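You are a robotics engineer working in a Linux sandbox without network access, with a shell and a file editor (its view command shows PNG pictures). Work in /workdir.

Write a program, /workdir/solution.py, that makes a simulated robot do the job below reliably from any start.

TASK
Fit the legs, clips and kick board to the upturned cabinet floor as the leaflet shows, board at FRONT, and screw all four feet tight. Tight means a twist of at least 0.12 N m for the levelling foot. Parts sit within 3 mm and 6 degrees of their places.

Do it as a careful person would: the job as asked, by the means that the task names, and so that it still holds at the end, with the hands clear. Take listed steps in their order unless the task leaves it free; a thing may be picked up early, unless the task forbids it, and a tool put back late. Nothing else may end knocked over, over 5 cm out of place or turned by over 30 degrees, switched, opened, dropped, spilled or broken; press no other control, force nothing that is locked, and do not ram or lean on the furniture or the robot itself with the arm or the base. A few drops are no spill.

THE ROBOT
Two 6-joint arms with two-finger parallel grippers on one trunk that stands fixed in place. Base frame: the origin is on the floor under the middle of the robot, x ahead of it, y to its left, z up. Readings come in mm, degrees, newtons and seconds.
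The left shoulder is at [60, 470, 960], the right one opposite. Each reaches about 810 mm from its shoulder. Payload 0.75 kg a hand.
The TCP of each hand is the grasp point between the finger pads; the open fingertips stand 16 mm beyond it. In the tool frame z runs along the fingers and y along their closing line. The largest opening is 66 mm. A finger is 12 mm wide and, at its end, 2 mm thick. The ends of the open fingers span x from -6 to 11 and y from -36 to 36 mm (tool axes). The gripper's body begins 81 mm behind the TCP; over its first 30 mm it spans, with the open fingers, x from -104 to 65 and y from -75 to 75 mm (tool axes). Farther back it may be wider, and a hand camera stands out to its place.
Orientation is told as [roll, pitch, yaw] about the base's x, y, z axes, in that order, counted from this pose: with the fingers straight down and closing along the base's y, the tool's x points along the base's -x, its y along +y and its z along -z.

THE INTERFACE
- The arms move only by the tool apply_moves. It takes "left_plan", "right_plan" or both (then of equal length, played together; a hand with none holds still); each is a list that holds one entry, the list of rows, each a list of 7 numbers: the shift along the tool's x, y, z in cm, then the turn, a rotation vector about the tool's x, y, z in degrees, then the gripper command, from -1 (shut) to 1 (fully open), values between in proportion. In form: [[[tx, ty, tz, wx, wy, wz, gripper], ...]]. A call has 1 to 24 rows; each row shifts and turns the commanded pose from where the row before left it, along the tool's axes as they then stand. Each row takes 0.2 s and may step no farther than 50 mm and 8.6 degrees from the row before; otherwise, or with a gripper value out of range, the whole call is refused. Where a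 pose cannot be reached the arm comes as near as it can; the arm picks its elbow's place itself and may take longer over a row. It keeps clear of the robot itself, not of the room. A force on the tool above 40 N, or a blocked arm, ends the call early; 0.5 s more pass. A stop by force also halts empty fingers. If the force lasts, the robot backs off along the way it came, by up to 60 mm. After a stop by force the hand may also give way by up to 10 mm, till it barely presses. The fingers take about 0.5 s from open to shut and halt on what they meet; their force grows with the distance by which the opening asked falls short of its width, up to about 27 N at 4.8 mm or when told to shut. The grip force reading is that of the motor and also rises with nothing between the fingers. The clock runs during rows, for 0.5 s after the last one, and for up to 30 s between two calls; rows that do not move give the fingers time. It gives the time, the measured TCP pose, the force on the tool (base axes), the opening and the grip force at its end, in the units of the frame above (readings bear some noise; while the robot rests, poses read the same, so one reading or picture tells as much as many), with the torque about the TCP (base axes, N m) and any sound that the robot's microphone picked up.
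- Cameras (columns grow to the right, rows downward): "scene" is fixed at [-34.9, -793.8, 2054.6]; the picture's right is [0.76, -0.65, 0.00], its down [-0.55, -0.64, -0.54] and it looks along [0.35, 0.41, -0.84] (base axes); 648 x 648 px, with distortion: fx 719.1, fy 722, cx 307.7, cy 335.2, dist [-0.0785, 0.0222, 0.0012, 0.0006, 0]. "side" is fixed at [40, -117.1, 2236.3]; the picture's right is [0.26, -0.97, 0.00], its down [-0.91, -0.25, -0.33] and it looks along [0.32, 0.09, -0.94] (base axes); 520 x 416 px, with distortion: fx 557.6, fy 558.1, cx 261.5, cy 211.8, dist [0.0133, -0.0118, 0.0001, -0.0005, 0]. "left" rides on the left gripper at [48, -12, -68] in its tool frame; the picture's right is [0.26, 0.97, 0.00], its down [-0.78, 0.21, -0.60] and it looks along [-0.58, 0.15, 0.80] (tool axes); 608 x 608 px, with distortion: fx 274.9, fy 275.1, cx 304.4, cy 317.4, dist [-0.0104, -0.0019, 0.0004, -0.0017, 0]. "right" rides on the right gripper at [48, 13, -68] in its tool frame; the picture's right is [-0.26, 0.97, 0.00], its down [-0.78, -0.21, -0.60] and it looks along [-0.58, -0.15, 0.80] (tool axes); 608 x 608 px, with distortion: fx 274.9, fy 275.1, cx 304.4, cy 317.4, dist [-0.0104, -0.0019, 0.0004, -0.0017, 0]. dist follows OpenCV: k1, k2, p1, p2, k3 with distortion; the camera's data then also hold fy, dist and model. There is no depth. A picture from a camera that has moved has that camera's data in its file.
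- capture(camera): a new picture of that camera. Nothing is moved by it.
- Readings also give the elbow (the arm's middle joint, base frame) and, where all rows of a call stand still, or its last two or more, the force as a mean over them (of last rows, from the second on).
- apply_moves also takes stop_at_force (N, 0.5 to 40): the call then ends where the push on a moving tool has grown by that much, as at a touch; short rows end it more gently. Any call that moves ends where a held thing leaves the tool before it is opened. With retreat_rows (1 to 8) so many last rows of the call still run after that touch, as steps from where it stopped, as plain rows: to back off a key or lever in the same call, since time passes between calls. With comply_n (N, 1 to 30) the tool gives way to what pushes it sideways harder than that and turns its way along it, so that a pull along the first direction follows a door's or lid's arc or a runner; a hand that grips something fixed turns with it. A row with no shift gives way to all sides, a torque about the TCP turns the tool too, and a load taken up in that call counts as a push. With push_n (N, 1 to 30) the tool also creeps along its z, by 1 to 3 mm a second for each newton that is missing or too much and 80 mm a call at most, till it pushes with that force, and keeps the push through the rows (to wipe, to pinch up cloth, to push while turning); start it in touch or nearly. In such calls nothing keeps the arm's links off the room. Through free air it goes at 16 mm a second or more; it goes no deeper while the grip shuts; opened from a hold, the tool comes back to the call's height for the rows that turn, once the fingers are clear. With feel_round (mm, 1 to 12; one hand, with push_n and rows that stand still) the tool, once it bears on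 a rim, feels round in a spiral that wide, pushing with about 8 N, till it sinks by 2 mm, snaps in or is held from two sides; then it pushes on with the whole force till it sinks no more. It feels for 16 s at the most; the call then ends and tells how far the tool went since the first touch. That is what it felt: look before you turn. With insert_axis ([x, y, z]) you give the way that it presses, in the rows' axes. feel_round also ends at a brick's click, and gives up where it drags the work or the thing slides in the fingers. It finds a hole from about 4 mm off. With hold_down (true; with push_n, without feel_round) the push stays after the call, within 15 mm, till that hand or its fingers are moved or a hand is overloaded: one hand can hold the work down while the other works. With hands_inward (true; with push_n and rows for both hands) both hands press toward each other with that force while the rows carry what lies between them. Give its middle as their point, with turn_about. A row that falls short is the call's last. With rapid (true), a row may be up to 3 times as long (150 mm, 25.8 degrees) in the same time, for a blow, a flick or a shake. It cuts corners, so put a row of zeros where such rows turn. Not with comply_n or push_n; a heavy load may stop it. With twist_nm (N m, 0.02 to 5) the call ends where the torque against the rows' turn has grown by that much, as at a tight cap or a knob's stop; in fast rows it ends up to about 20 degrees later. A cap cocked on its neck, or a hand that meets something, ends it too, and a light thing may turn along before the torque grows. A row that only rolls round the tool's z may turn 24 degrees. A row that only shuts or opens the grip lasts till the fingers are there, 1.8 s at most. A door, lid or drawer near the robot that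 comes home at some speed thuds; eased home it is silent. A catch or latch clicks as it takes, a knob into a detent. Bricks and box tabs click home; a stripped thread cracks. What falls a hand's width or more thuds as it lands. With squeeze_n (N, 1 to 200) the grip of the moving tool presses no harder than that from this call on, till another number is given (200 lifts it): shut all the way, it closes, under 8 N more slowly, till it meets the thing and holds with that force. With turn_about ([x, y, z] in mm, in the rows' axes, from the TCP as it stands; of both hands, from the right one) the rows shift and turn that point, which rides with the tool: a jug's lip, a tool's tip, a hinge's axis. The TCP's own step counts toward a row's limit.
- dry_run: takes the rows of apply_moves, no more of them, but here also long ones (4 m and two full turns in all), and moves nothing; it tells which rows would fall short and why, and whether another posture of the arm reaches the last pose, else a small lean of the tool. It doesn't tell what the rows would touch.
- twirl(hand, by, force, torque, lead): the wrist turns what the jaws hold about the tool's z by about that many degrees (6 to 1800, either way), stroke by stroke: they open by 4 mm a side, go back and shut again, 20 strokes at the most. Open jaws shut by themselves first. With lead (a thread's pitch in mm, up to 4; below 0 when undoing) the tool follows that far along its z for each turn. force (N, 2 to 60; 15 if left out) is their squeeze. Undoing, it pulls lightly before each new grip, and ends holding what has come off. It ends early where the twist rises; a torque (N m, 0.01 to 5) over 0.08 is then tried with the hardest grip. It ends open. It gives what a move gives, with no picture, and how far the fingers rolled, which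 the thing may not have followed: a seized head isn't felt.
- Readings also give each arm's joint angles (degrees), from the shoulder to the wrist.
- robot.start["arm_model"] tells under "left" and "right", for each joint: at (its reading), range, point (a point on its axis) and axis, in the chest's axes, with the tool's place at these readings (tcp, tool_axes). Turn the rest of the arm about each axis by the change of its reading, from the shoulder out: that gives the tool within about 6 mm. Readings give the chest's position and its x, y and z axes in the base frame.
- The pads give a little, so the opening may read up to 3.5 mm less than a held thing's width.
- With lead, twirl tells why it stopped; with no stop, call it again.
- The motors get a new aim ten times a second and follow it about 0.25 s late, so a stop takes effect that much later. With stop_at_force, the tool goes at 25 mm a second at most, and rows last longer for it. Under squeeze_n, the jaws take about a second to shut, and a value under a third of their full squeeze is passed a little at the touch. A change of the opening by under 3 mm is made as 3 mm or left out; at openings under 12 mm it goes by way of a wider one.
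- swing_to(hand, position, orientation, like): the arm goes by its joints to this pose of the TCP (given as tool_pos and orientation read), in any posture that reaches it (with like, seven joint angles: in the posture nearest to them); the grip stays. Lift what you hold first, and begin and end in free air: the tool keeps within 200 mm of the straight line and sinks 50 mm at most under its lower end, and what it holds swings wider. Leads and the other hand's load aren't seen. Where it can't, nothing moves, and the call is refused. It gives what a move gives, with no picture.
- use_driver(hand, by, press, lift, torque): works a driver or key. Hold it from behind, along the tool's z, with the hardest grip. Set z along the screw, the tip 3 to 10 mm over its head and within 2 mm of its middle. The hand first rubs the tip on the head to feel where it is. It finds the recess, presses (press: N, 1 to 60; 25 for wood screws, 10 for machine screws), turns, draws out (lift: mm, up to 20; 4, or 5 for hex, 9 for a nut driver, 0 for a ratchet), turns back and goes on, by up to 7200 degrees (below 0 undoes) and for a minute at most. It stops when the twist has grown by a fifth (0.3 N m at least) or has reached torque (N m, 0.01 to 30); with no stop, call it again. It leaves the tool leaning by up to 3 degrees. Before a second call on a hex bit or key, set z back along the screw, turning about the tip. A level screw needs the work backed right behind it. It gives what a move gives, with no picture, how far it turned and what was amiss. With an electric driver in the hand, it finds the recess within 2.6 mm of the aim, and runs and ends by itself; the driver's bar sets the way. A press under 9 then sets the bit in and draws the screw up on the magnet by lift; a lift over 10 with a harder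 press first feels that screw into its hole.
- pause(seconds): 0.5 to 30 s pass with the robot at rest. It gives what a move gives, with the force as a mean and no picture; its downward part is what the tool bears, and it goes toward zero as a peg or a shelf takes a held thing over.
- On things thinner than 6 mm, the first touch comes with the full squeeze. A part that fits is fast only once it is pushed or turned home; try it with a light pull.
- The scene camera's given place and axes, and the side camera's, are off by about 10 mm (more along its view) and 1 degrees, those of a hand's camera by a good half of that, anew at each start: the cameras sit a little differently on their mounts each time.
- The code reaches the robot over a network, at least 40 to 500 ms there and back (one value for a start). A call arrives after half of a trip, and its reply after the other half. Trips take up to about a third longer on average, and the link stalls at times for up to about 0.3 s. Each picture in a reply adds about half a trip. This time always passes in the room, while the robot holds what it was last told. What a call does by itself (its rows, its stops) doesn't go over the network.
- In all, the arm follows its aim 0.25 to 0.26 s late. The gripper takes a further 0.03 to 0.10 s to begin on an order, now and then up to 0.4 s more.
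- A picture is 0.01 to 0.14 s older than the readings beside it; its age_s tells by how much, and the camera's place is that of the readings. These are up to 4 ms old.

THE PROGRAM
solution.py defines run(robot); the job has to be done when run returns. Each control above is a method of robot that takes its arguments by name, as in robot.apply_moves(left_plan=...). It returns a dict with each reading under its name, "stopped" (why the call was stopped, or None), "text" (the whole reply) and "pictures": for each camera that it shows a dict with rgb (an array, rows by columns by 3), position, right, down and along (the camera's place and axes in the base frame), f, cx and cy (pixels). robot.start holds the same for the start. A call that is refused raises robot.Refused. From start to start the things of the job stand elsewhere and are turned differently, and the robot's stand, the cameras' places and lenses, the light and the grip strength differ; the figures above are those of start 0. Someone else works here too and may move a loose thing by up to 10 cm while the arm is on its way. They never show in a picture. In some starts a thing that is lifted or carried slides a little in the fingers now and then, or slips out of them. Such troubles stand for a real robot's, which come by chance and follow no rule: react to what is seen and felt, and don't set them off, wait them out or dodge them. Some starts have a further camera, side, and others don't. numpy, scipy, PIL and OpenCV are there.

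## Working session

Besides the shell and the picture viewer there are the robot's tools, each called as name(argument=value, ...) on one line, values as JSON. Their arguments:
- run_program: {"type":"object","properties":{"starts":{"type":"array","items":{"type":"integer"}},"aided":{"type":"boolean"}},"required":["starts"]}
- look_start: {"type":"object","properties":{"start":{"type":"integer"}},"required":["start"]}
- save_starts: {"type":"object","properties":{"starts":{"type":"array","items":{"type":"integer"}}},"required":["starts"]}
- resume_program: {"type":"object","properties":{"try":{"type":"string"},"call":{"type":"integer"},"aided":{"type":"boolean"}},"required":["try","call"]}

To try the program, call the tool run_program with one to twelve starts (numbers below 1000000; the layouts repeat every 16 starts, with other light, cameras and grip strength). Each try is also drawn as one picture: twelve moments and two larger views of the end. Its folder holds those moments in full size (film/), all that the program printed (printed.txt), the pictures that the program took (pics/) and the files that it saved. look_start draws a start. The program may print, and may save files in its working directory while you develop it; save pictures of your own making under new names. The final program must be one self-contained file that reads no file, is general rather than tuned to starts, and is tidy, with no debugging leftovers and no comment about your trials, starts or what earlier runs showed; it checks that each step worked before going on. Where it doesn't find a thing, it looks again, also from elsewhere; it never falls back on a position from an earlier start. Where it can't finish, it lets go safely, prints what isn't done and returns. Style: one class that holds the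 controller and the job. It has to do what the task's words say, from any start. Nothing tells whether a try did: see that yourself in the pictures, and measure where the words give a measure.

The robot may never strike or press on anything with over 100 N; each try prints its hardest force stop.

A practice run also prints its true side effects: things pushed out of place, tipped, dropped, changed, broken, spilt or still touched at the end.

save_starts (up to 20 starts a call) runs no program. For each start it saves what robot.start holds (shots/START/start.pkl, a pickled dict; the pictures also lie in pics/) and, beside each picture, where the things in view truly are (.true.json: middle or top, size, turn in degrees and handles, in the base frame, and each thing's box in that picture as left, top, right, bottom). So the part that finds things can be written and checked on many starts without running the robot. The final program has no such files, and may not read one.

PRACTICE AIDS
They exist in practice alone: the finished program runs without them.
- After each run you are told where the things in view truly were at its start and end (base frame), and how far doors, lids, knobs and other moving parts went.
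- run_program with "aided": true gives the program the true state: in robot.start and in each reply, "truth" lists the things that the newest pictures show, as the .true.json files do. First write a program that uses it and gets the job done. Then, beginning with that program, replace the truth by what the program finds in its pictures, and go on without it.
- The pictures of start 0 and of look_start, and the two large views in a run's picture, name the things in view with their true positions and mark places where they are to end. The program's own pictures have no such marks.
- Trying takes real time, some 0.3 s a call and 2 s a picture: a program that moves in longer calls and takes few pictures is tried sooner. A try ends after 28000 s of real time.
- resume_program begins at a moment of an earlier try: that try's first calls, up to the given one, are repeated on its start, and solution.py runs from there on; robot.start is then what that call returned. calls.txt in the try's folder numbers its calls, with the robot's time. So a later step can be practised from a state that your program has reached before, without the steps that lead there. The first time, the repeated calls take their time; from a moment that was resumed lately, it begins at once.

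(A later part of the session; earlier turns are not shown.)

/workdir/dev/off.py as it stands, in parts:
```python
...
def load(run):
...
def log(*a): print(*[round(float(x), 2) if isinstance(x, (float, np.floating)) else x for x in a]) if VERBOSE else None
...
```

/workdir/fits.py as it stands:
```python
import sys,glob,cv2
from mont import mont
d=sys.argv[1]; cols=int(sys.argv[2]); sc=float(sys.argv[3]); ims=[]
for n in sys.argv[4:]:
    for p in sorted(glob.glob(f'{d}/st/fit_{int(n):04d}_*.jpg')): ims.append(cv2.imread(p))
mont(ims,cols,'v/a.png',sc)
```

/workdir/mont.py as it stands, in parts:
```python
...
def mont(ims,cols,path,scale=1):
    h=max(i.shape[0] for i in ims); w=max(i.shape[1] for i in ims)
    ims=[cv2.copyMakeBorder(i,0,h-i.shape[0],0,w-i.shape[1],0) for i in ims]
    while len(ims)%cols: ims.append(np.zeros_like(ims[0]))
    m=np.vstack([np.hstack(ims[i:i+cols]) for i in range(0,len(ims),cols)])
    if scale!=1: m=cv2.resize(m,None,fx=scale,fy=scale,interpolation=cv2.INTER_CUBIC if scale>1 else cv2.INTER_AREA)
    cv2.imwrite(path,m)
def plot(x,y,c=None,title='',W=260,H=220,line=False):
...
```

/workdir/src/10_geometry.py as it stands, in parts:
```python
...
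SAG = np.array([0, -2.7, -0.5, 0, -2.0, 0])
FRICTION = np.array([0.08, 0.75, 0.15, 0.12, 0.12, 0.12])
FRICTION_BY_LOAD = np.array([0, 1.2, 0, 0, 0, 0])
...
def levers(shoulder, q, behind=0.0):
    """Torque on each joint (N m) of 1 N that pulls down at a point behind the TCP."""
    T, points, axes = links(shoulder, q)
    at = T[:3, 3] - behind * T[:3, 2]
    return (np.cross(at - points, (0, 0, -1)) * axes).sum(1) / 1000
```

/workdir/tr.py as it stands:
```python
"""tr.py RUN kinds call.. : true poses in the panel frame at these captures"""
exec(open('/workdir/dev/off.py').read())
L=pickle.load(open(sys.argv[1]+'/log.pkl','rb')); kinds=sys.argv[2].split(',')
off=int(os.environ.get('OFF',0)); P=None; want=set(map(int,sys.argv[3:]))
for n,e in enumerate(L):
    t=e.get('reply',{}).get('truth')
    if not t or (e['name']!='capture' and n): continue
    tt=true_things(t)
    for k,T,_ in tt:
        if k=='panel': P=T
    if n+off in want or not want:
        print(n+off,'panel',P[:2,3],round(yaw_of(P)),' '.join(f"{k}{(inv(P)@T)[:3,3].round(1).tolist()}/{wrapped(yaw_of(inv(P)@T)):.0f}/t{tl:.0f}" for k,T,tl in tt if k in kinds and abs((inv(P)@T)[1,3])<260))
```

run_program(starts=[0,1,2,3], aided=true)

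```text
start 0: the program ran to its end; ended at 1505 s after 726 calls; force stops 0; side effects: none; picture: runs/015_start0/film.png
truly, at the start (base frame, mm): cabinet floor panel middle [559.0, -24.0, 769.0], turned -92.0 degrees; cabinet leg middle [375.0, -182.0, 793.0], turned -89.0 degrees; cabinet leg middle [414.0, -253.0, 793.0], turned -71.0 degrees; cabinet leg middle [506.0, -218.0, 793.0], turned -86.0 degrees; cabinet leg middle [500.0, -291.0, 793.0], turned -103.0 degrees; kick board clip middle [498.0, 341.0, 757.0], turned -118.0 degrees; kick board clip middle [617.0, 315.0, 757.0], turned -62.0 degrees; oak kick board middle [499.0, 194.0, 804.0], turned 165.0 degrees; levelling foot middle [588.0, -225.0, 768.0], turned -110.0 degrees; levelling foot middle [593.0, -304.0, 768.0], turned -95.0 degrees; levelling foot middle [694.0, -227.0, 768.0], turned -84.0 degrees; levelling foot middle [702.0, -318.0, 768.0], turned -82.0 degrees; board rest middle [501.0, 201.0, 763.0], turned 165.0 degrees
truly, at the end (base frame, mm): cabinet floor panel middle [555.0, -27.0, 769.0], turned -93.0 degrees; cabinet leg middle [648.0, 73.0, 815.0], turned -3.0 degrees; cabinet leg middle [636.0, -136.0, 815.0], turned -93.0 degrees; cabinet leg middle [491.0, -128.0, 815.0], turned -93.0 degrees; cabinet leg middle [503.0, 81.0, 815.0], turned -93.0 degrees; kick board clip middle [480.0, -128.0, 799.0], turned -92.0 degrees; kick board clip middle [491.0, 82.0, 799.0], turned -94.0 degrees; oak kick board middle [450.0, -21.0, 814.0], turned -93.0 degrees; levelling foot middle [636.0, -136.0, 850.0], turned -113.0 degrees; levelling foot middle [648.0, 73.0, 850.0], turned -83.0 degrees; levelling foot middle [491.0, -128.0, 850.0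], turned -97.0 degrees; levelling foot middle [503.0, 81.0, 850.0], turned -49.0 degrees; bearing ring middle [430.0, 425.0, 754.0], turned -90.0 degrees; bearing ring middle [430.0, 510.0, 754.0], turned -90.0 degrees; faucet cartridge middle [518.0, 510.0, 782.0], turned -90.0 degrees; cartridge nut middle [520.0, 425.0, 759.0], turned -90.0 degrees
calls 726 time 1504.8 undone [] failures 2

start 1: the program ran to its end; ended at 300 s after 142 calls; force stops 0; side effects: none; picture: runs/015_start1/film.png
truly, at the start (base frame, mm): cabinet floor panel middle [577.0, 83.0, 769.0], turned -91.0 degrees; cabinet leg middle [384.0, -78.0, 793.0], turned -64.0 degrees; cabinet leg middle [376.0, -183.0, 793.0], turned -107.0 degrees; cabinet leg middle [491.0, -125.0, 793.0], turned -78.0 degrees; cabinet leg middle [478.0, -217.0, 793.0], turned -98.0 degrees; kick board clip middle [427.0, 428.0, 757.0], turned -63.0 degrees; kick board clip middle [619.0, 372.0, 757.0], turned -78.0 degrees; oak kick board middle [520.0, 282.0, 804.0], turned -179.0 degrees; levelling foot middle [590.0, -122.0, 768.0], turned -86.0 degrees; levelling foot middle [575.0, -215.0, 768.0], turned -91.0 degrees; levelling foot middle [674.0, -110.0, 768.0], turned -85.0 degrees; levelling foot middle [685.0, -197.0, 768.0], turned -91.0 degrees; board rest middle [520.0, 289.0, 763.0], turned -179.0 degrees
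truly, at the end (base frame, mm): cabinet floor panel middle [577.0, 83.0, 769.0], turned -91.0 degrees; cabinet leg middle [667.0, 187.0, 815.0], turned -2.0 degrees; cabinet leg middle [664.0, -23.0, 815.0], turned -90.0 degrees; cabinet leg middle [521.0, 188.0, 815.0], turned -1.0 degrees; cabinet leg middle [518.0, -21.0, 815.0], turned -91.0 degrees; kick board clip middle [427.0, 428.0, 757.0], turned -63.0 degrees; kick board clip middle [619.0, 372.0, 757.0], turned -78.0 degrees; oak kick board middle [520.0, 282.0, 804.0], turned -179.0 degrees; levelling foot middle [590.0, -122.0, 768.0], turned -86.0 degrees; levelling foot middle [575.0, -215.0, 768.0], turned -91.0 degrees; levelling foot middle [674.0, -110.0, 768.0], turned -85.0 degrees; levelling foot middle [685.0, -197.0, 768.0], turned -91.0 degrees; bearing ring middle [430.0, 525.0, 754.0], turned -90.0 degrees; cartridge nut middle [520.0, 525.0, 759.0], turned -90.0 degrees; board rest middle [520.0, 289.0, 763.0], turned -179.0 degrees; bearing ring middle [430.0, 610.0, 754.0], turned -90.0 degrees
calls 142 time 300.0 undone ['front right clip', 'front left clip', 'front board', 'rear left foot', 'rear right foot', 'front left foot', 'front right foot'] failures 4

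start 2: the program ran to its end; ended at 791 s after 396 calls; force stops 0; side effects: none; picture: runs/015_start2/film.png
truly, at the start (base frame, mm): cabinet floor panel middle [537.0, -7.0, 769.0], turned -95.0 degrees; cabinet leg middle [406.0, -221.0, 793.0], turned -78.0 degrees; cabinet leg middle [425.0, -313.0, 793.0], turned -106.0 degrees; cabinet leg middle [488.0, -209.0, 793.0], turned -80.0 degrees; cabinet leg middle [497.0, -289.0, 793.0], turned -104.0 degrees; kick board clip middle [484.0, 350.0, 757.0], turned -115.0 degrees; kick board clip middle [585.0, 308.0, 757.0], turned -94.0 degrees; oak kick board middle [526.0, 220.0, 804.0], turned 180.0 degrees; levelling foot middle [566.0, -221.0, 768.0], turned -87.0 degrees; levelling foot middle [587.0, -298.0, 768.0], turned -98.0 degrees; levelling foot middle [642.0, -215.0, 768.0], turned -65.0 degrees; levelling foot middle [671.0, -296.0, 768.0], turned -85.0 degrees; board rest middle [526.0, 227.0, 763.0], turned 180.0 degrees
truly, at the end (base frame, mm): cabinet floor panel middle [536.0, -7.0, 769.0], turned -95.0 degrees; cabinet leg middle [615.0, -119.0, 815.0], turned -95.0 degrees; cabinet leg middle [633.0, 90.0, 815.0], turned -95.0 degrees; cabinet leg middle [470.0, -107.0, 815.0], turned -95.0 degrees; cabinet leg middle [487.0, 102.0, 815.0], turned -95.0 degrees; kick board clip middle [458.0, -106.0, 799.0], turned -94.0 degrees; kick board clip middle [476.0, 103.0, 799.0], turned -95.0 degrees; oak kick board middle [432.0, 1.0, 814.0], turned -95.0 degrees; levelling foot middle [566.0, -221.0, 768.0], turned -87.0 degrees; levelling foot middle [587.0, -298.0, 768.0], turned -98.0 degrees; levelling foot middle [642.0, -215.0, 768.0], turned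 -65.0 degrees; levelling foot middle [671.0, -296.0, 768.0], turned -85.0 degrees; faucet cartridge middle [518.0, 510.0, 782.0], turned -90.0 degrees; dome cover middle [620.0, 495.0, 763.0], turned -90.0 degrees; cartridge nut middle [520.0, 425.0, 759.0], turned -90.0 degrees; faucet lever middle [649.0, 415.0, 769.0], turned -90.0 degrees
calls 396 time 791.1 undone ['front board', 'rear left foot', 'rear right foot', 'front left foot', 'front right foot'] failures 4

start 3: the program ran to its end; ended at 1866 s after 996 calls; force stops 0; side effects: none; picture: runs/015_start3/film.png
truly, at the start (base frame, mm): cabinet floor panel middle [567.0, 49.0, 769.0], turned -88.0 degrees; cabinet leg middle [386.0, -143.0, 793.0], turned -56.0 degrees; cabinet leg middle [380.0, -237.0, 793.0], turned -83.0 degrees; cabinet leg middle [465.0, -162.0, 793.0], turned -108.0 degrees; cabinet leg middle [476.0, -266.0, 793.0], turned -87.0 degrees; kick board clip middle [472.0, 397.0, 757.0], turned -65.0 degrees; kick board clip middle [603.0, 374.0, 757.0], turned -91.0 degrees; oak kick board middle [494.0, 253.0, 804.0], turned -173.0 degrees; levelling foot middle [560.0, -162.0, 768.0], turned -75.0 degrees; levelling foot middle [565.0, -266.0, 768.0], turned -81.0 degrees; levelling foot middle [656.0, -176.0, 768.0], turned -92.0 degrees; levelling foot middle [700.0, -262.0, 768.0], turned -77.0 degrees; board rest middle [493.0, 260.0, 763.0], turned -173.0 degrees; bearing ring middle [430.0, 475.0, 754.0], turned -90.0 degrees; cartridge nut middle [520.0, 475.0, 759.0], turned -90.0 degrees; bearing ring middle [430.0, 560.0, 754.0], turned -90.0 degrees
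truly, at the end (base frame, mm): cabinet floor panel middle [566.0, 48.0, 769.0], turned -89.0 degrees; cabinet leg middle [652.0, 155.0, 815.0], turned 2.0 degrees; cabinet leg middle [506.0, 152.0, 815.0], turned -89.0 degrees; cabinet leg middle [510.0, -58.0, 815.0], turned -89.0 degrees; cabinet leg middle [656.0, -55.0, 815.0], turned -89.0 degrees; kick board clip middle [495.0, 151.0, 799.0], turned -87.0 degrees; kick board clip middle [499.0, -59.0, 799.0], turned -87.0 degrees; oak kick board middle [463.0, 44.0, 814.0], turned -89.0 degrees; levelling foot middle [656.0, -55.0, 850.0], turned -86.0 degrees; levelling foot middle [652.0, 155.0, 850.0], turned -58.0 degrees; levelling foot middle [506.0, 152.0, 850.0], turned -48.0 degrees; levelling foot middle [510.0, -58.0, 850.0], turned -69.0 degrees; bearing ring middle [430.0, 475.0, 754.0], turned -90.0 degrees; bearing ring middle [430.0, 560.0, 754.0], turned -90.0 degrees; cartridge nut middle [520.0, 475.0, 759.0], turned -90.0 degrees; faucet cartridge middle [518.0, 560.0, 782.0], turned -90.0 degrees
calls 996 time 1865.7 undone [] failures 8
```

```bash
cd /workdir && cat > why.sh <<'E'
#!/bin/bash
# why.sh RUNDIR... : setbacks, searches and stops
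for d in "$@"; do echo "== $d $(tail -1 $d/printed.txt | cut -c1-100)"; grep -E 'SETBACK|!!|Traceback|Error|search' $d/debug.txt | cut -c1-140 | awk '{k=$0; sub(/^\[[0-9]+\] /,"",k); if(k==p){n++} else {if(n) print "   ...x" n+1; n=0; print}; p=k} END{if(n) print "   ...x" n+1}'; done
E
cat > seg.sh <<'E'
#!/bin/bash
# seg.sh RUNDIR from to [exclude regex]
awk -F'[][]' -v a=$2 -v b=$3 '$2>=a && $2<=b' $1/debug.txt | grep -vE "${4:-settle|seed|again}" | cut -c1-${W:-160}
E
chmod +x why.sh seg.sh; ./why.sh runs/015_start*; ./seg.sh runs/015_start0 340 470 'settle|seed|again|in hand'
```

```text
== runs/015_start0 calls 726 time 1504.8 undone [] failures 2
[386] !! stopped: stopped in row 7 (left hand): the torque grew by the amount asked; the commanded pose is now the measured one
[545] SETBACK the hand is held up
[556] SETBACK a foot is not where it was
[558] search ['foot']
[637] !! stopped: stopped in row 18 (left hand): the torque grew by the amount asked; the commanded pose is now the measured one
[721] !! stopped: stopped in row 3 (right hand): the torque grew by the amount asked; the commanded pose is now the measured one
== runs/015_start1 calls 142 time 300.0 undone ['front right clip', 'front left clip', 'front board', 'rear left foot',
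[130] SETBACK the hand cannot reach the place
   ...x4
== runs/015_start2 calls 396 time 791.1 undone ['front board', 'rear left foot', 'rear right foot', 'front left foot', 
[210] search ['foot']
[242] SETBACK the front board does not sit right
[247] SETBACK a board is not where it was
[249] search ['board']
   ...x4
[258] search ['board', 'foot']
   ...x2
[263] search ['board']
   ...x24
[322] SETBACK no board can be brought to its place
[324] search ['board']
   ...x5
[336] search ['board', 'foot']
[339] search ['board']
   ...x24
[396] SETBACK no board can be brought to its place
== runs/015_start3 calls 996 time 1865.7 undone [] failures 8
[293] SETBACK the hand is held up
[349] SETBACK a foot is not where it was
[351] search ['foot']
[477] !! stopped: stopped in row 5 (left hand): the torque grew by the amount asked; the commanded pose is now the measured one
[672] !! stopped: stopped in row 5 (right hand): the torque grew by the amount asked; the commanded pose is now the measured one
[685] SETBACK the hand is held up
   ...x3
[801] !! stopped: stopped in row 19 (left hand): the torque grew by the amount asked; the commanded pose is now the measured one
[841] SETBACK the hand is held up
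   ...x2
[857] SETBACK a foot does not come down
[991] !! stopped: stopped in row 6 (right hand): the torque grew by the amount asked; the commanded pose is now the measured one
[340]    stroke 70.04 [0.83 1.27 0.33] 50.4 [-16.5, 7.5, 0.1] [-0.1, -0.21, 0.32]
[342]   look 342 left 0.3s pa0:0.96/48 le7:0.89/44 fo11:0.46/82 le13:0.01/0?
[342]    foot 559.48 [ 87.58 105.62  86.7 ] 0.46 False 0
[343]    width 50.5 6.4
[344]    stroke 70.17 [1.6  4.29 0.39] 50.5 [-23.5, 10.1, 0.6] [-0.05, -0.15, 0.28]
[346]   look 346 left 0.3s pa0:0.96/47 le7:0.84/44 fo11:0.51/80 le13:0.01/0?
[346]    foot 629.64 [ 87.51 105.49  86.05] 0.51 False 0
[347]    width 51.6 1.6
[348]    stroke 69.85 [ 0.33 -1.77  0.36] 51.1 [10.7, -5.6, 0.4] [-0.07, -0.21, 0.29]
[350]   look 350 left 0.3s pa0:0.94/49 le7:0.80/44 fo11:0.51/80 le13:0.01/0?
[350]    foot 699.49 [ 87.3  105.33  85.32] 0.51 False 0
[351]    width 51.6 1.7
[352]    stroke 69.79 [0.59 3.98 0.85] 50.7 [16.4, -8.3, 0.3] [0.13, -0.02, -0.1]
[354]   look 354 left 0.3s pa0:0.96/49 le7:0.84/43 fo11:0.66/74 le13:0.01/0?
[354]    foot 769.27 [ 87.12 105.23  84.73] 0.66 False 0
[357]    width 50.4 5.7
[358]    stroke 69.93 [0.62 0.96 0.35] 50.2 [10.6, -4.6, 0.3] [0.01, -0.05, 0.01]
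[360]   look 360 left 0.4s pa0:0.96/49 le7:0.86/42 fo11:0.64/74 le13:0.01/0?
[360]    foot 839.2 [ 87.01 105.19  84.16] 0.64 False 0
[363]    width 51.3 7.0
[364]    stroke 69.92 [0.9  1.58 0.33] 51.1 [16.2, -7.4, 0.3] [0.09, 0.08, -0.02]
[366]   look 366 left 0.3s pa0:0.96/49 le7:0.84/43 fo11:0.64/74 le13:0.01/0?
[366]    foot 909.13 [ 86.93 105.23  83.66] 0.64 False 0
[369]    width 51.8 0.2
[370]    stroke 69.9 [1.49 0.18 0.61] 51.0 [-14.9, 6.4, -0.4] [-0.08, -0.3, 0.32]
[372]   look 372 left 0.4s pa0:0.96/50 le7:0.82/45 fo11:0.73/73 le13:0.01/0?
[372]    foot 979.02 [ 86.88 105.27  83.08] 0.73 False 69.92
[375]    width 50.2 3.8
[376]    stroke 70.06 [0.92 2.89 0.43] 50.2 [-12.6, 4.6, -0.1] [-0.16, -0.23, 0.29]
[378]   look 378 left 0.3s pa0:0.93/55 le7:0.81/47 fo11:0.66/80 le13:0.01/0?
[378]    foot 1049.08 [ 86.93 105.33  82.57] 0.66 False 139.82
[379]    width 51.1 5.0
[380]    stroke 69.86 [2.92 1.09 0.08] 50.2 [6.3, -3.7, -0.5] [-0.01, -0.1, 0.22]
[382]   look 382 left 0.3s pa0:0.94/50 le7:0.84/44 fo11:0.64/75 le13:0.01/0?
[382]    foot 1118.94 [ 86.81 105.23  82.23] 0.64 False 209.88
[385]    width 51.1 6.6
[386] !! stopped: stopped in row 7 (left hand): the torque grew by the amount asked; the commanded pose is now the measured one
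[387]    stroke 32.53 [2.64 1.   0.8 ] 47.9 [-1.4, -0.8, 0.3] [0.16, 0.08, 0.03]
[389]   look 389 left 0.3s pa0:0.91/57 le7:0.26/46? fo11:0.33/83? le13:0.01/0?
[389]    foot 1151.47 [ 86.8  105.23  82.23] 0.33 True 279.74
[390] CHECKPOINT tight_rear_left_foot call 390 time 763.5
[390] plan rear right foot [ 588.91 -227.73  750.01] right 1.64 tilt 35.0 z 37.1 None
[393]   look 393 right 1.1s pa0:0.82/100 fo5:0.78/97 fo6:0.80/117 le7:0.26/0? le8:0.90/42 fo11:0.33/0? fo12:0.71/94 le13:0.01/0?
[393]    approach [ 0.16  0.37 -0.   -0.    0.01 -1.74] 21.61
[396]   look 396 right 0.5s pa0:0.86/71 fo5:0.81/110 fo6:0.74/117 le7:0.26/0? le8:0.54/57 fo11:0.33/0? le13:0.01/0?
[399]    width 50.4 26.9
[401]   look 401 right 0.9s pa0:0.68/34 fo5:0.58/50 fo6H:0.59/78 le7:0.26/0? le8:0.64/42 fo11:0.33/0? fo12:0.70/30 le13:0.01/0?
[401]    like 0.27
[401] CHECKPOINT held_rear_right_foot call 401 time 783.4
[403]   look 403 right 1.4s pa0:0.95/142 fo5:0.74/118 fo6H:0.42/77 le7:0.26/47?? le8:0.86/43 fo11:0.33/0? le13:0.01/0?
[405]   look 405 right 1.5s pa0:0.96/138 fo5:0.68/93 fo6H:0.43/76 le7:0.18/49??? le8:0.85/41 fo11:0.33/0? le13:0.01/0?
[413]    pressed [ 1.78 -7.03  0.57] [3.6, 3.4, 5.0]
[414]    pressed [0.61 0.26 0.47] [-5.7, -3.0, 7.7]
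[418]   look 418 right 0.8s pa0:0.96/139 fo5:0.65/93 fo6:0.88/104 le7:0.94/48 fo11:0.33/0? le13:0.01/0?
[418]    offset rear right foot [-0.28  0.29 -0.31  0.12  0.08  0.  ] 0.88 104
[418] CHECKPOINT rear_right_foot call 418 time 810.3
[418] strokes right 8.29 70 80 tilt 45.0
[420]   look 420 right 0.5s pa0:0.96/139 re2:0.72/208 fo6:0.55/103 le7:1.00/27 le8:0.81/26 le9:0.97/36 fo11:0.46/65 le13:0.01/0?
[422]   look 422 right 0.4s pa0:0.98/121 re2:0.79/90 fo6:0.44/89 le8:0.89/36 fo11:0.57/72 le13:0.01/0?
[423]    width 51.6 0.0
[424]    stroke 79.94 [1.58 2.41 0.6 ] 50.2 [-2.5, -1.7, -1.4] [-0.14, 0.06, -0.07]
[426]   look 426 right 0.4s pa0:0.98/119 re2:0.79/81 fo6:0.45/83 le8:0.92/36 fo11:0.57/68 le13:0.01/0?
[426]    foot 79.94 [  87.56 -104.86   91.02] 0.45 False 0
[431]    width 50.9 4.4
[432]    stroke 79.61 [1.35 1.49 0.55] 50.2 [14.0, 12.0, 2.0] [-0.16, 0.29, -0.24]
[434]   look 434 right 0.4s pa0:0.98/118 re2:0.78/87 fo6:0.48/84 le8:0.89/36 fo11:0.59/70 le13:0.01/0?
[434]    foot 159.55 [  87.55 -104.73   90.29] 0.48 False 0
[435]    width 51.3 0.6
[436]    stroke 79.82 [1.66 1.06 0.32] 50.5 [4.7, 3.2, 0.1] [-0.15, 0.17, -0.17]
[438]   look 438 right 0.4s pa0:0.97/118 re2:0.81/86 fo6:0.45/83 le8:0.88/33 fo11:0.59/73 le13:0.01/0?
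[438]    foot 239.37 [  87.56 -104.85   89.65] 0.45 False 0
[440]    width 53.5 0.0
[441]    stroke 79.72 [ 2.57 -0.23  0.32] 50.9 [5.6, 5.5, -0.5] [-0.26, 0.21, -0.24]
[443]   look 443 right 0.4s pa0:0.97/124 re2:0.80/66 fo6:0.45/89 le8:0.78/36 fo11:0.54/68 le13:0.01/0?
[443]    foot 319.09 [  87.5  -104.7    89.04] 0.45 False 0
[446]    width 51.4 0.9
[447]    stroke 79.71 [ 1.97 -1.05  0.33] 50.9 [-4.3, -3.6, -0.5] [-0.09, -0.05, 0.02]
[449]   look 449 right 0.4s pa0:0.93/124 re2:0.75/65 fo6:0.47/87 le8:0.84/37 fo11:0.50/68 le13:0.01/0?
[449]    foot 398.8 [  87.46 -104.8    88.49] 0.47 False 0
[450]    width 51.0 6.8
[451]    stroke 79.62 [ 3.3  -2.37  0.28] 50.9 [-12.1, -10.7, -1.7] [0.17, -0.26, 0.32]
[453]   look 453 right 0.4s pa0:0.97/120 re2:0.77/87 fo6:0.55/89 le8:0.90/31 fo11:0.60/72 le13:0.01/0?
[453]    foot 478.43 [  87.43 -104.64   87.69] 0.55 False 0
[456]    width 51.1 6.6
[457]    stroke 79.55 [ 2.6  -1.09  0.31] 51.0 [-6.5, -5.3, -0.3] [-0.05, -0.05, -0.02]
[459]   look 459 right 0.4s pa0:0.95/130 re2:0.70/61 fo6:0.50/86 le8:0.79/39 fo11:0.55/73 le13:0.01/0?
[459]    foot 557.97 [  87.42 -104.71   87.12] 0.5 False 0
[461]    width 51.3 6.6
[462]    stroke 79.54 [ 3.87 -1.55  0.4 ] 51.1 [8.4, 9.3, 0.0] [-0.15, 0.04, -0.09]
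[464]   look 464 right 0.6s pa0:0.95/130 re2:0.77/56 fo6:0.55/91 le8:0.85/34 fo11:0.56/68 le13:0.01/0?
[464]    foot 637.52 [  87.36 -104.59   86.45] 0.55 False 0
[468]    width 50.9 6.2
[469]    stroke 79.59 [2.77 1.24 0.54] 50.9 [-13.8, -11.9, -1.7] [0.08, -0.22, 0.26]
```

```bash
cd /workdir && python3 fits.py runs/015_start0 3 0.62 382 389 396 403 418 422; for r in 0:538:546 1:124:131 3:285:294 3:678:686; do IFS=: read s a b <<< $r; echo "-- $s"; W=140 ./seg.sh runs/015_start$s $a $b 'seed|again|in hand'; done
```

```text
-- 0
[538]   look 538 right 0.8s pa0:0.91/110 bo1:0.71/21 re2:0.75/182 cl4:0.92/53 le7:0.91/46 le9:0.83/52 fo11:0.71/28 fo12H:0.61/75 le13:0.01/0
[538]    settle [3.25 7.84 0.41]
[539]    settle [0.42 5.64 0.72]
[540]    settle [ 1.1  -0.74  0.43]
[541]    settle [ 0.73 -3.71  0.18]
[542]    settle [1.48 2.49 0.61]
[543]    settle [0.6  5.44 0.41]
[544]    settle [ 2.13 -6.37  0.6 ]
[545] SETBACK the hand is held up
-- 1
[127]   look 127 right 0.7s pa0:0.85/314 re2:0.72/82 le3:0.68/40 fo4:0.72/64 le9:0.90/58
[127]    offset front right leg [ 0.32  0.16  0.26 -0.06 -0.21  0.  ] 0.9 58
[127] CHECKPOINT front_right_leg call 127 time 261.8
[127] plan front right clip [443.92 441.89 750.  ] left 4.7 tilt 30.0 z 20.91 None
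[130]   look 130 left 1.7s bo1:0.41/44 re2:0.75/56 cl6:0.88/198 cl7:1.00/46
[130]    approach [-0.71 -0.43  0.   -0.   -0.   -0.11] 6.23
[130] SETBACK the hand cannot reach the place
-- 3
[286]   look 286 left 0.8s pa0:0.89/65 bo1H:0.30/98? cl5:0.31/49?
[286]    settle [ 5.12 16.25  1.43]
[287]    settle [ 6.23 16.17  1.62]
[288]    settle [ 6.51 15.97  1.75]
[289]    settle [ 6.53 15.87  1.82]
[290]    settle [ 6.35 15.77  1.77]
[291]    settle [ 5.96 15.86  1.71]
[292]    settle [ 6.19 15.85  1.63]
[293] SETBACK the hand is held up
-- 3
[678]   look 678 right 1.0s pa0:0.71/70 fo3:0.76/119 fo11:0.66/96
[678]    approach [ 0.15  0.78 -0.    0.    0.01  0.06] 22.36
[678]    settle [  9.58 -10.06   1.43]
[679]    settle [ 5.91 -6.28  1.49]
[680]    settle [ 5.05 -5.63  1.38]
[681]    settle [ 6.02 -4.31  1.68]
[682]    settle [ 5.01 -5.    1.4 ]
[683]    settle [ 6.97 -5.8   1.66]
[684]    settle [ 6.67 -4.77  1.65]
[685] SETBACK the hand is held up
```

View /workdir/v/a.png

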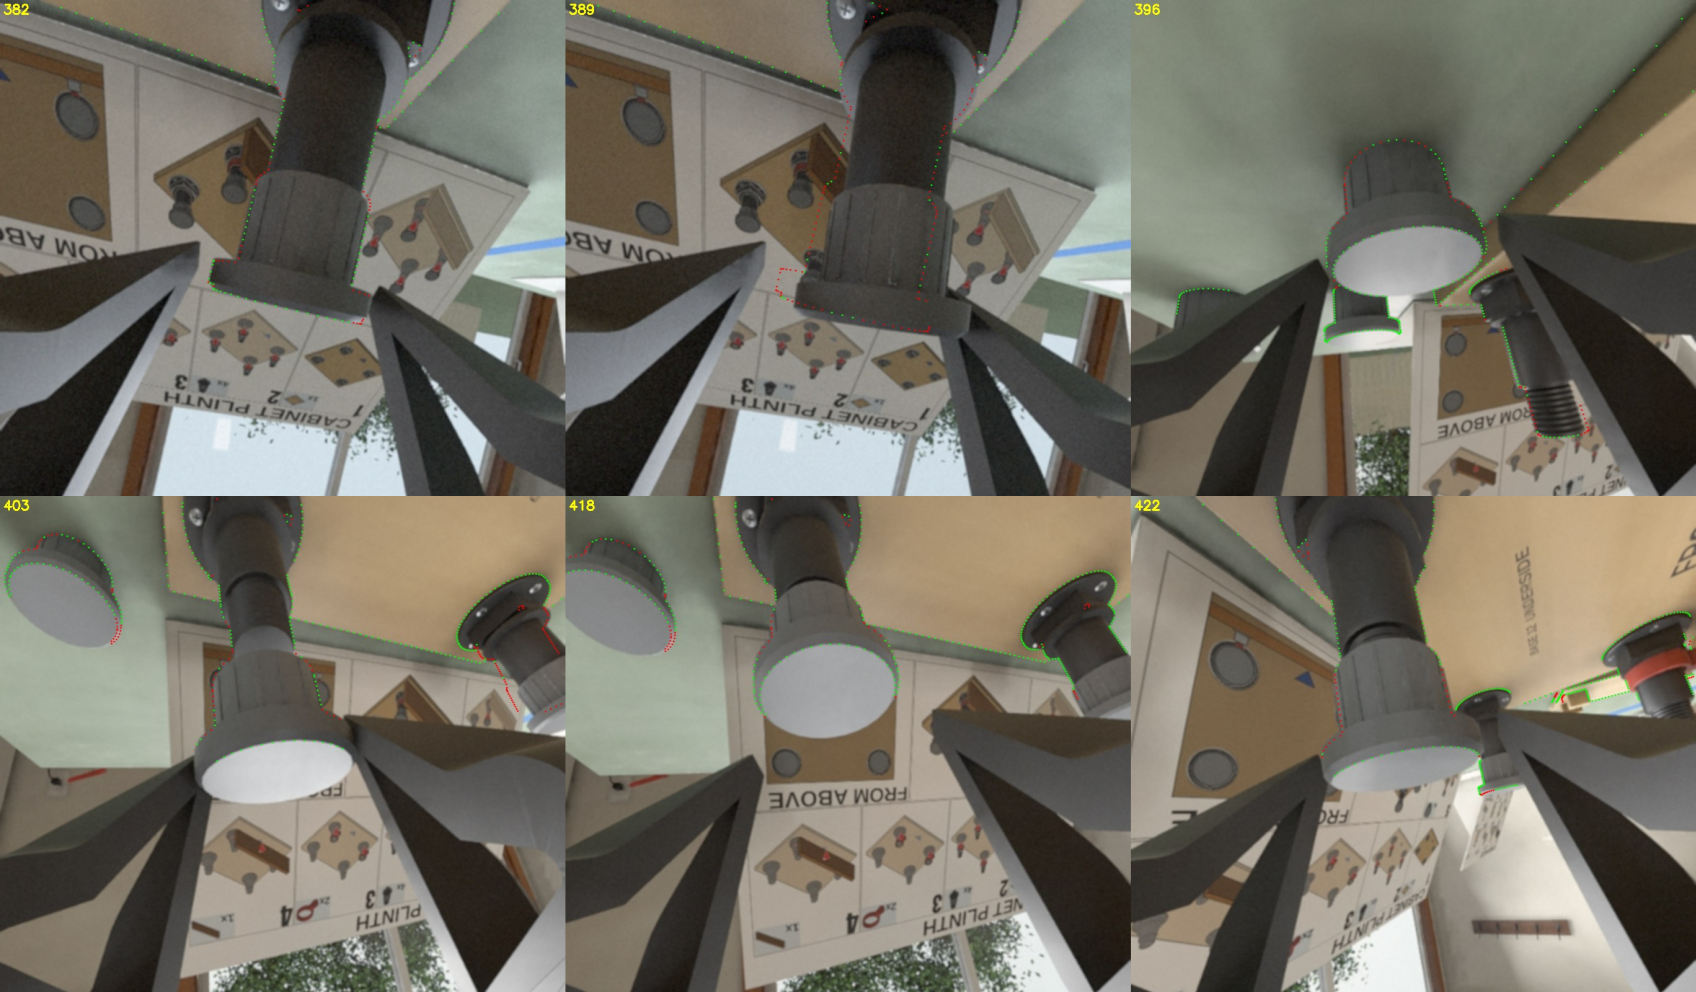

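```bash
cd /workdir && python3 tr.py runs/015_start0 leg,foot 378 382 389 393 403 405 418 | sed 's/foot\[[0-9.-]*, -[0-9][0-9][0-9][0-9.]*, 0.0\][^ ]*//g' | cut -c1-330; python3 - <<'E'
exec(open('/workdir/dev/off.py').read())
for s in (0,3):
    L=pickle.load(open(f'runs/015_start{s}/log.pkl','rb'))
    for n,e in enumerate(L):
        t=e.get('reply',{}).get('truth')
        if t and e['name']=='capture':
            x=[(a['name'][-4:],a['centre'],a['tilt']) for a in t if a['tilt']>=2 and a['name'] in('cabinet leg',) and a['centre'][2]>805 and a['centre'][2]<822]
            if x: print(s,n,x)
E
W=170 ./seg.sh runs/015_start0 383 389 'seed|again'
```

```text
378 panel [558. -24.] -2 leg[87.4, 105.1, 22.0]/89/t0 leg[88.7, -104.0, 22.0]/1/t0 leg[-57.4, -105.1, 22.0]/0/t0 leg[-58.7, 105.0, 22.0]/0/t0  foot[87.4, 105.1, 83.0]/47/t0 
382 panel [558. -24.] -2 leg[87.4, 105.1, 22.0]/89/t0 leg[88.7, -104.0, 22.0]/1/t0 leg[-57.4, -105.1, 22.0]/0/t0 leg[-58.7, 105.0, 22.0]/0/t0  foot[87.4, 105.1, 82.0]/8/t0 
389 panel [558. -24.] -2 leg[85.3, 108.0, 24.0]/90/t6 leg[88.7, -104.0, 22.0]/1/t0 leg[-57.4, -105.1, 22.0]/0/t0 leg[-58.7, 105.0, 22.0]/0/t0  foot[82.2, 110.9, 84.0]/10/t6 
393 panel [558. -24.] -2 leg[85.3, 108.0, 24.0]/90/t6 leg[88.7, -104.0, 22.0]/1/t0 leg[-57.4, -105.1, 22.0]/0/t0 leg[-58.7, 105.0, 22.0]/0/t0  foot[82.2, 110.9, 84.0]/10/t6 
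403 panel [558. -24.] -2 leg[85.3, 108.0, 24.0]/90/t6 leg[88.7, -104.0, 22.0]/1/t0 leg[-57.4, -105.1, 22.0]/0/t0 leg[-58.7, 105.0, 22.0]/0/t0 foot[87.8, -106.0, 129.0]/-19/t0 foot[82.2, 110.9, 84.0]/10/t6 
405 panel [558. -24.] -2 leg[85.3, 108.0, 24.0]/90/t6 leg[88.7, -104.0, 22.0]/1/t0 leg[-57.4, -105.1, 22.0]/0/t0 leg[-58.7, 105.0, 22.0]/0/t0 foot[90.7, -103.9, 119.0]/-19/t0 foot[82.2, 110.9, 84.0]/10/t6 
418 panel [558. -24.] -2 leg[87.4, 105.1, 22.0]/90/t0 leg[88.7, -104.0, 22.0]/0/t0 leg[-57.4, -105.1, 22.0]/0/t0 leg[-58.7, 105.0, 22.0]/0/t0 foot[88.7, -104.0, 91.0]/-19/t0 foot[87.4, 105.1, 82.0]/10/t0 
0 389 [(' leg', [647.0, 81.0, 817.0], 6)]
0 393 [(' leg', [647.0, 81.0, 817.0], 6)]
0 396 [(' leg', [647.0, 81.0, 817.0], 6)]
0 401 [(' leg', [647.0, 81.0, 817.0], 6)]
0 403 [(' leg', [647.0, 81.0, 817.0], 6)]
0 405 [(' leg', [647.0, 81.0, 817.0], 6)]
3 284 [(' leg', [503.0, 152.0, 816.0], 4), (' leg', [508.0, -58.0, 816.0], 3)]
3 286 [(' leg', [503.0, 151.0, 816.0], 4), (' leg', [507.0, -58.0, 816.0], 4)]
[383]    settle [ 1.44 -3.73  0.35]
[384]    settle [ 0.84 -1.73  0.23]
[385]    width 51.1 6.6
[386] !! stopped: stopped in row 7 (left hand): the torque grew by the amount asked; the commanded pose is now the measured one
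[387]    stroke 32.53 [2.64 1.   0.8 ] 47.9 [-1.4, -0.8, 0.3] [0.16, 0.08, 0.03]
[389]   look 389 left 0.3s pa0:0.91/57 le7:0.26/46? fo11:0.33/83? le13:0.01/0?
[389]    foot 1151.47 [ 86.8  105.23  82.23] 0.33 True 279.74
```

```bash
cd /workdir && cat > mv.py <<'E'
import pickle,sys,numpy as np
np.set_printoptions(precision=2,suppress=True,linewidth=200)
for m in pickle.load(open(sys.argv[1]+'/moves.pkl','rb')):
    if int(sys.argv[2])<=m['n']<=int(sys.argv[3]): print(m['n'],len(m['path']),'want',m['path'][-1]-m['start'],'res',m['path'][-1]-m['q'],'trim',m['trim'][:,:3].T.ravel(), 'q',m['q'].round() if len(sys.argv)>4 else '')
E
python3 mv.py runs/015_start0 535 545 q | cut -c1-190; python3 mv.py runs/015_start3 676 685 q| cut -c1-190
```

```text
535 20 want [ 37.76   4.56 -31.95   1.37  27.97  -1.77] res [-0.4   1.04 -0.73 -0.01  0.42 -0.38] trim [ 0.14  0.33 -0.57 -0.54 -0.    0.62] q [52. 56. 36. -5. 50.  7.]
537 3 want [-0.18  0.9   2.51 -0.91 -2.56  0.53] res [-0.04  0.9  -1.09  0.02  0.59 -0.18] trim [ 0.14  0.29 -0.47 -0.54 -0.    0.53] q [52. 56. 39. -6. 47.  8.]
539 1 want [-0.01  1.45 -1.25 -0.39 -0.28 -0.02] res [-0.02  0.93 -1.02  0.06  0.81  0.03] trim [ 0.14  0.29 -0.47 -0.44 -0.    0.45] q [52. 56. 39. -6. 46.  8.]
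540 1 want [-0.04  0.91 -1.01  0.1   0.8  -0.02] res [ 0.    0.4  -1.04 -0.33  0.99  0.13] trim [ 0.14  0.29 -0.47 -0.16 -0.25  0.45] q [52. 57. 39. -6. 45.  8.]
541 1 want [-0.01  0.39 -1.03 -0.28  0.98  0.07] res [-0.   -0.09 -0.48 -0.19  0.5   0.11] trim [ 0.14  0.29 -0.47 -0.   -0.49  0.45] q [52. 57. 38. -6. 46.  8.]
542 1 want [-0.01 -0.1  -0.47 -0.16  0.5   0.07] res [-0.03  0.44 -0.59 -0.31  0.69  0.03] trim [ 0.14  0.29 -0.47 -0.04 -0.66  0.45] q [52. 57. 38. -6. 46.  8.]
543 1 want [-0.05  0.43 -0.57 -0.27  0.68 -0.02] res [-0.02  0.34  0.22  0.08 -0.16 -0.1 ] trim [ 0.14  0.29 -0.3  -0.04 -0.86  0.45] q [52. 57. 38. -6. 47.  8.]
544 1 want [-0.03  0.33  0.22  0.1  -0.16 -0.13] res [ 0.01 -0.1  -0.89 -0.74  0.76  0.39] trim [ 0.13  0.29 -0.3   0.09 -0.79  0.45] q [52. 57. 39. -5. 46.  8.]
545 1 want [-0.01 -0.11 -0.87 -0.67  0.75  0.31] res [-0.02  0.23 -0.03  0.17  0.19 -0.21] trim [ 0.13  0.29 -0.3   0.05 -0.79  0.21] q [52. 57. 38. -6. 46.  8.]
676 4 want [ 0.   -2.25 -1.36 -3.28  2.47  4.22] res [ 0.1   1.69 -2.39 -1.49  0.97  2.22] trim [-0.34 -0.12 -1.33 -0.68  0.83  3.27] q [ 26.  58.  42.  48.  43. -61.]
677 15 want [ -0.33  -1.17   5.46 -49.42   6.35  66.31] res [ 0.35  0.93 -3.46 -1.5   1.27  2.01] trim [-0.34 -0.12 -1.33 -0.68  0.83  3.27] q [26. 56. 51.  0. 48.  3.]
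679 2 want [ 0.33  1.13 -3.82 -1.21  1.56  1.49] res [ 0.29  0.58 -2.08 -1.53  0.62  1.95] trim [-0.31 -0.12 -1.33 -0.59  0.83  3.18] q [26. 56. 49.  0. 49.  3.]
680 1 want [ 0.29  0.57 -2.06 -1.55  0.6   1.97] res [ 0.16  0.44 -1.74 -1.46  0.61  1.81] trim [-0.31 -0.12 -1.33 -0.59  0.83  3.18] q [26. 57. 49.  0. 49.  3.]
681 2 want [ 0.17  0.01 -1.99 -1.44  1.3   1.78] res [ 0.19  0.07 -1.7  -1.28  0.42  1.78] trim [-0.31 -0.07 -1.33 -0.41  0.58  3.18] q [26. 57. 48.  0. 50.  3.]
682 1 want [ 0.2   0.51 -1.43 -1.32 -0.28  1.83] res [ 0.12  0.42 -1.57 -1.45  0.46  1.78] trim [-0.31 -0.01 -1.33 -0.41  0.34  3.18] q [26. 57. 49.  0. 49.  3.]
683 2 want [ 0.13  0.01 -1.81 -1.43  1.1   1.76] res [ 0.01  0.03 -1.82 -1.17  0.48  1.29] trim [-0.31  0.03 -1.33 -0.24  0.09  3.18] q [26. 57. 49.  0. 50.  4.]
684 2 want [ 0.01  0.01 -1.82 -1.18  0.51  1.3 ] res [ 0.    0.06 -1.75 -1.14  0.48  1.45] trim [-0.31  0.03 -1.33 -0.24 -0.15  3.18] q [26. 57. 49. -0. 50.  3.]
685 2 want [ 0.    0.01 -1.77 -1.15  0.55  1.46] res [ 0.02  0.   -1.07 -0.97  0.05  1.09] trim [-0.31  0.03 -1.33 -0.24 -0.4   3.18] q [26. 57. 48. -0. 50.  4.]
```

```bash
cd /workdir && cat > dev/fr2.py <<'E'
exec(open('/workdir/dev/off.py').read())
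rows=[]
for ri,run in enumerate(sys.argv[1:]):
    M=pickle.load(open(run+'/moves.pkl','rb')); L=pickle.load(open(run+'/log.pkl','rb')); st=L[0]['reply']
    for m in M:
        if not m['free'] or len(m['path'])>4: continue
        sh=np.add(st['chest position'],st['arm_model'][m['side']]['point'][1])
        q=m['path'][-1]; lev=levers(sh,q,120); s=m['sense']
        lead=SAG*lev+(FRICTION+FRICTION_BY_LOAD*np.abs(lev))*s+np.where(s>0,m['trim'][1],np.where(s<0,m['trim'][0],m['trim'].mean(0)))
        need=lead+(q-m['q']); moved=m['q']-m['start']
        rows.append(dict(key=(run[-2:],m['side']),lev=lev,s=s,need=need,moved=moved,q=q,held=m['held'],trim=m['trim']))
for key in sorted({r['key'] for r in rows}):
    out=''
    for j in range(6):
        for s in (-1,1):
            v=[r['need'][j]-(SAG*r['lev']+(FRICTION+FRICTION_BY_LOAD*np.abs(r['lev']))*s)[j] for r in rows if r['key']==key and r['s'][j]==s and r['moved'][j]*s>0.1 and r['q'][2]>42 and r['held']!='board' and np.abs(r['trim']).max()<1]
            out+=f'{np.median(v):5.2f}±{np.std(v):.2f} ' if len(v)>2 else '     -     '
        out+='|'
    print(key[0],key[1][0],out)
r=[x for x in rows if np.abs(x['trim']).max()<1.5]
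ims=[plot([x['q'][2] for x in r],[np.clip(x['need'][j],-4,3) for x in r],[int(x['s'][j])+1 for x in r],f'need{j} vs elbow',420,330) for j in (1,2,4)]
mont(ims,3,'v/a.png')
E
python3 dev/fr2.py runs/015_start{0,1,2,3}
```

```text
t0 l -0.01±0.09  0.07±0.08 |-0.02±0.18 -0.30±0.20 |-0.30±0.39  0.30±0.33 |-0.14±0.12  0.04±0.39 |-0.29±0.25 -0.04±0.16 |-0.11±0.39  0.07±0.21 |
t0 r  0.11±0.09  0.32±0.21 |-0.35±0.15 -0.22±0.27 |-0.25±0.44  0.24±0.34 |-0.43±0.25  0.23±0.28 |-0.20±0.31  0.14±0.34 | 0.01±0.36  0.56±0.28 |
t1 l -0.04±0.13      -     |     -     -0.26±0.06 |     -      0.19±0.09 |     -     -0.04±0.32 | 0.06±0.19 -0.02±0.11 | 0.38±0.22 -0.23±0.02 |
t1 r      -      0.09±0.13 |     -     -0.14±0.17 |-0.24±0.17      -     |-0.28±0.90 -0.28±0.66 |-0.21±0.26      -     | 0.28±0.55  0.34±0.94 |
t2 l -0.09±0.13  0.04±0.06 |-0.09±0.09 -0.23±0.17 |-0.45±0.29  0.04±0.21 |-0.04±0.09 -0.06±0.75 | 0.00±0.18 -0.02±0.16 | 0.03±0.78  0.04±0.19 |
t2 r -0.06±0.07  0.04±0.08 | 0.08±0.14 -0.02±0.15 |-0.81±0.22  0.03±0.29 |-0.02±0.70  0.03±0.64 |-0.03±0.14  0.10±0.13 |-0.15±0.56 -0.02±0.64 |
t3 l -0.13±0.12 -0.06±0.09 |-0.09±0.26 -0.18±0.20 |-0.40±0.48  0.35±0.38 |-0.15±0.34  0.21±0.45 |-0.21±0.28 -0.06±0.29 |-0.24±0.51 -0.02±0.40 |
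t3 r      -      0.03±0.07 |     -     -0.10±0.19 |-0.42±0.36  0.66±0.36 |-0.14±0.65  0.10±0.96 |-0.36±0.25  0.18±0.43 |-0.33±0.98  0.34±0.37 |
```

View /workdir/v/a.png

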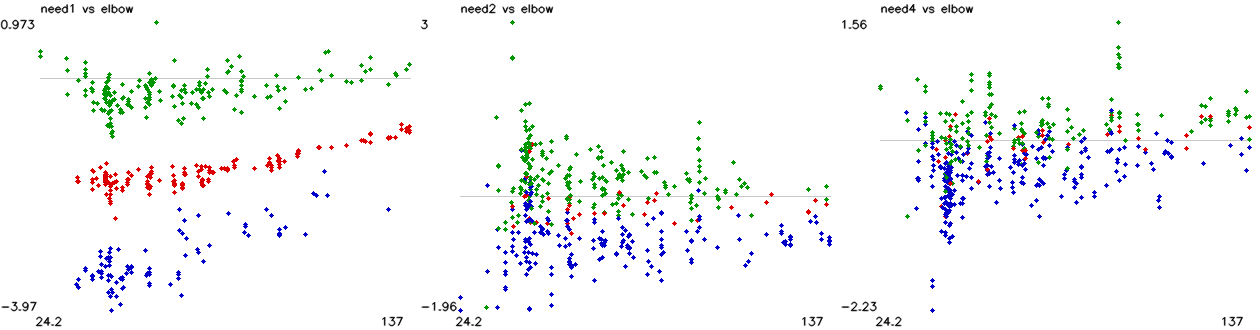

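```bash
cd /workdir && W=170 ./seg.sh runs/015_start2 215 247 'seed|settle'; python3 tr.py runs/015_start2 board,clip 222 239 242 247; echo; W=170 ./seg.sh runs/015_start3 256 279 'seed|settle|again|in hand';  python3 tr.py runs/015_start3 board,clip 255 257 259 261 263 270 271 272 273 274 275 276 277
```

```text
[216]   look 216 left 1.0s pa0:0.99/76 bo1:0.70/198 re2:0.75/132 cl4:0.96/76 le6:0.59/27
[216]    approach [ 0.06  0.01 -0.    0.   -0.    0.02] 40.0
[219]     again board 25.35 -1.8 -10.4 0.54
[219]     again rest 13.2 -7.6 -8.8 0.52
[219]   look 219 left 1.2s pa0:0.96/51 bo1:0.59/169 re2:0.52/88
[221]    width 15.6 30.1
[223]     again board 15.9 -5.0 -5.8 0.57
[223]     again rest 9.6 -1.6 6.4 0.7
[223]   look 223 left 1.3s pa0:0.98/60 bo1H:0.58/106 re2:0.64/64
[223]        in hand [ -11.7    -0.41   75.94 -121.71  121.4   -10.96]
[223]    like 7.35
[223] CHECKPOINT held_front_board call 223 time 409.2
[226]     again board 16.5 -22.0 -17.0 0.46
[226]   look 226 left 0.6s pa0:0.95/63 bo1H:0.38/110
[226]        in hand [ -11.46   -0.2    75.81 -121.86  121.57  -10.96]
[228]     again board 15.6 -21.8 -24.8 0.37
[228]   look 228 left 0.7s pa0:0.96/51 bo1H:0.38/104 re2:0.56/27
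[228]        in hand [ -11.4    -0.19   75.67 -121.9   121.67  -10.86]
[232]    pressed [ 0.56 -1.4   0.1 ] [-16.9, 18.9, -1.4]
[233]    pressed [0.94 0.   0.23] [5.4, -4.1, 10.5]
[236] inspect right 8.47
[239]     again board 37.2 15.0 17.8 0.67
[239]   look 239 right 1.7s pa0:0.90/325 bo1:0.66/248 re2:0.72/130 cl3:0.92/90 cl4:0.96/72 le6:0.92/52 le8:0.81/72
[239] inspect left 9.05
[242]     again board 29.7 -30.4 -12.0 0.52
[242]   look 242 left 3.0s pa0:0.82/316 bo1:0.44/198 cl3:0.92/83 cl4:0.78/86 le6:0.80/69 le7:0.90/29 le8:0.95/57 fo9:0.72/120 fo11:0.71/90 fo12:1.00/35
[242]    offset front right clip [-0.5  -0.51  0.21  0.07 -0.19 -0.08] 0.92 83
[242]    offset front left clip [ 0.22 -0.14  0.14 -0.28  0.15  0.03] 0.78 86
[242]    offset front board [ 2.99 -2.03  1.11 -0.4  -0.83 -0.38] 0.44 198
[242] SETBACK the front board does not sit right
[244] plan front board [430.97   1.29 769.14] right 1.26 tilt 15.0 z 78.78 None
[247]     again board 16.2 -25.8 -48.0 0.23
[247]   look 247 right 3.4s pa0:0.97/144 bo1:0.36/108 re2:0.94/53 cl4:0.98/58 le6:0.85/59 le7:0.91/22
[247] SETBACK a board is not where it was
239 panel [536.  -7.] -5 clip[-57.3, -105.2, 42.0]/1/t0 clip[-57.6, 104.4, 42.0]/0/t0 board[-112.1, -1.1, 18.0]/0/t0
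242 panel [536.  -7.] -5 clip[-57.3, -105.2, 42.0]/1/t0 clip[-57.6, 104.4, 42.0]/0/t0 board[-112.1, -1.1, 18.0]/0/t0
247 panel [536.  -7.] -5 clip[-57.3, -105.2, 42.0]/1/t0 clip[-57.6, 104.4, 42.0]/0/t0 board[-112.1, -1.1, 18.0]/0/t0

[261]    pressed [ 1.74 -6.02  0.65] [-3.6, 3.7, 2.9]
[263]   look 263 left 0.8s pa0:0.99/196 bo1:0.79/99 re2:0.77/123 cl4H:0.77/161 le7:0.81/37 le8:0.84/25 le10:0.96/26
[264]    pressed [ 1.42 -4.43  0.43] [-3.6, 2.8, 2.5]
[266]    pressed [0.61 0.4  0.3 ] [9.1, -8.6, 14.9]
[270]   look 270 left 1.2s pa0:0.97/211 bo1:0.87/76 re2:0.81/124 cl4:0.78/141 le7:0.79/72 le8:0.82/51 le10:0.77/35
[270]    offset front left clip [ 0.37  0.13  0.39  0.48 -0.    0.04] 0.78 141
[270] CHECKPOINT front_left_clip call 270 time 464.7
[270] plan front board [503.31 256.22 758.04] left 7.73 tilt 10.0 z 77.48 None
[272]   look 272 left 2.1s pa0:0.95/82 bo1:0.67/206 re2:0.77/129 cl4:0.88/125 le7:0.76/37
[272]    approach [-0.07 -0.15 -0.    0.01 -0.   -0.07] 40.0
[275]   look 275 left 1.7s pa0:0.92/62 bo1:0.61/162 re2:0.54/92 cl4:0.81/78
[279]    width 15.6 32.6
255 panel [565.  48.] 1 clip[-56.4, 105.2, 110.0]/0/t0 clip[-57.1, -105.8, 42.0]/0/t0 board[-68.2, 213.9, 8.0]/-84/t0
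263 panel [565.  48.] 1 clip[-57.4, 105.2, 88.0]/0/t0 clip[-57.1, -105.8, 42.0]/0/t0 board[-68.2, 213.9, 8.0]/-84/t0
270 panel [565.  48.] 1 clip[-57.4, 104.2, 42.0]/0/t0 clip[-57.1, -105.8, 42.0]/0/t0 board[-68.2, 213.9, 8.0]/-84/t0
272 panel [565.  48.] 1 clip[-57.4, 104.2, 42.0]/0/t0 clip[-57.1, -105.8, 42.0]/0/t0 board[-68.2, 213.9, 8.0]/-84/t0
275 panel [565.  48.] 1 clip[-57.4, 104.2, 42.0]/0/t0 clip[-57.1, -105.8, 42.0]/0/t0 board[-68.2, 213.9, 8.0]/-84/t0
```

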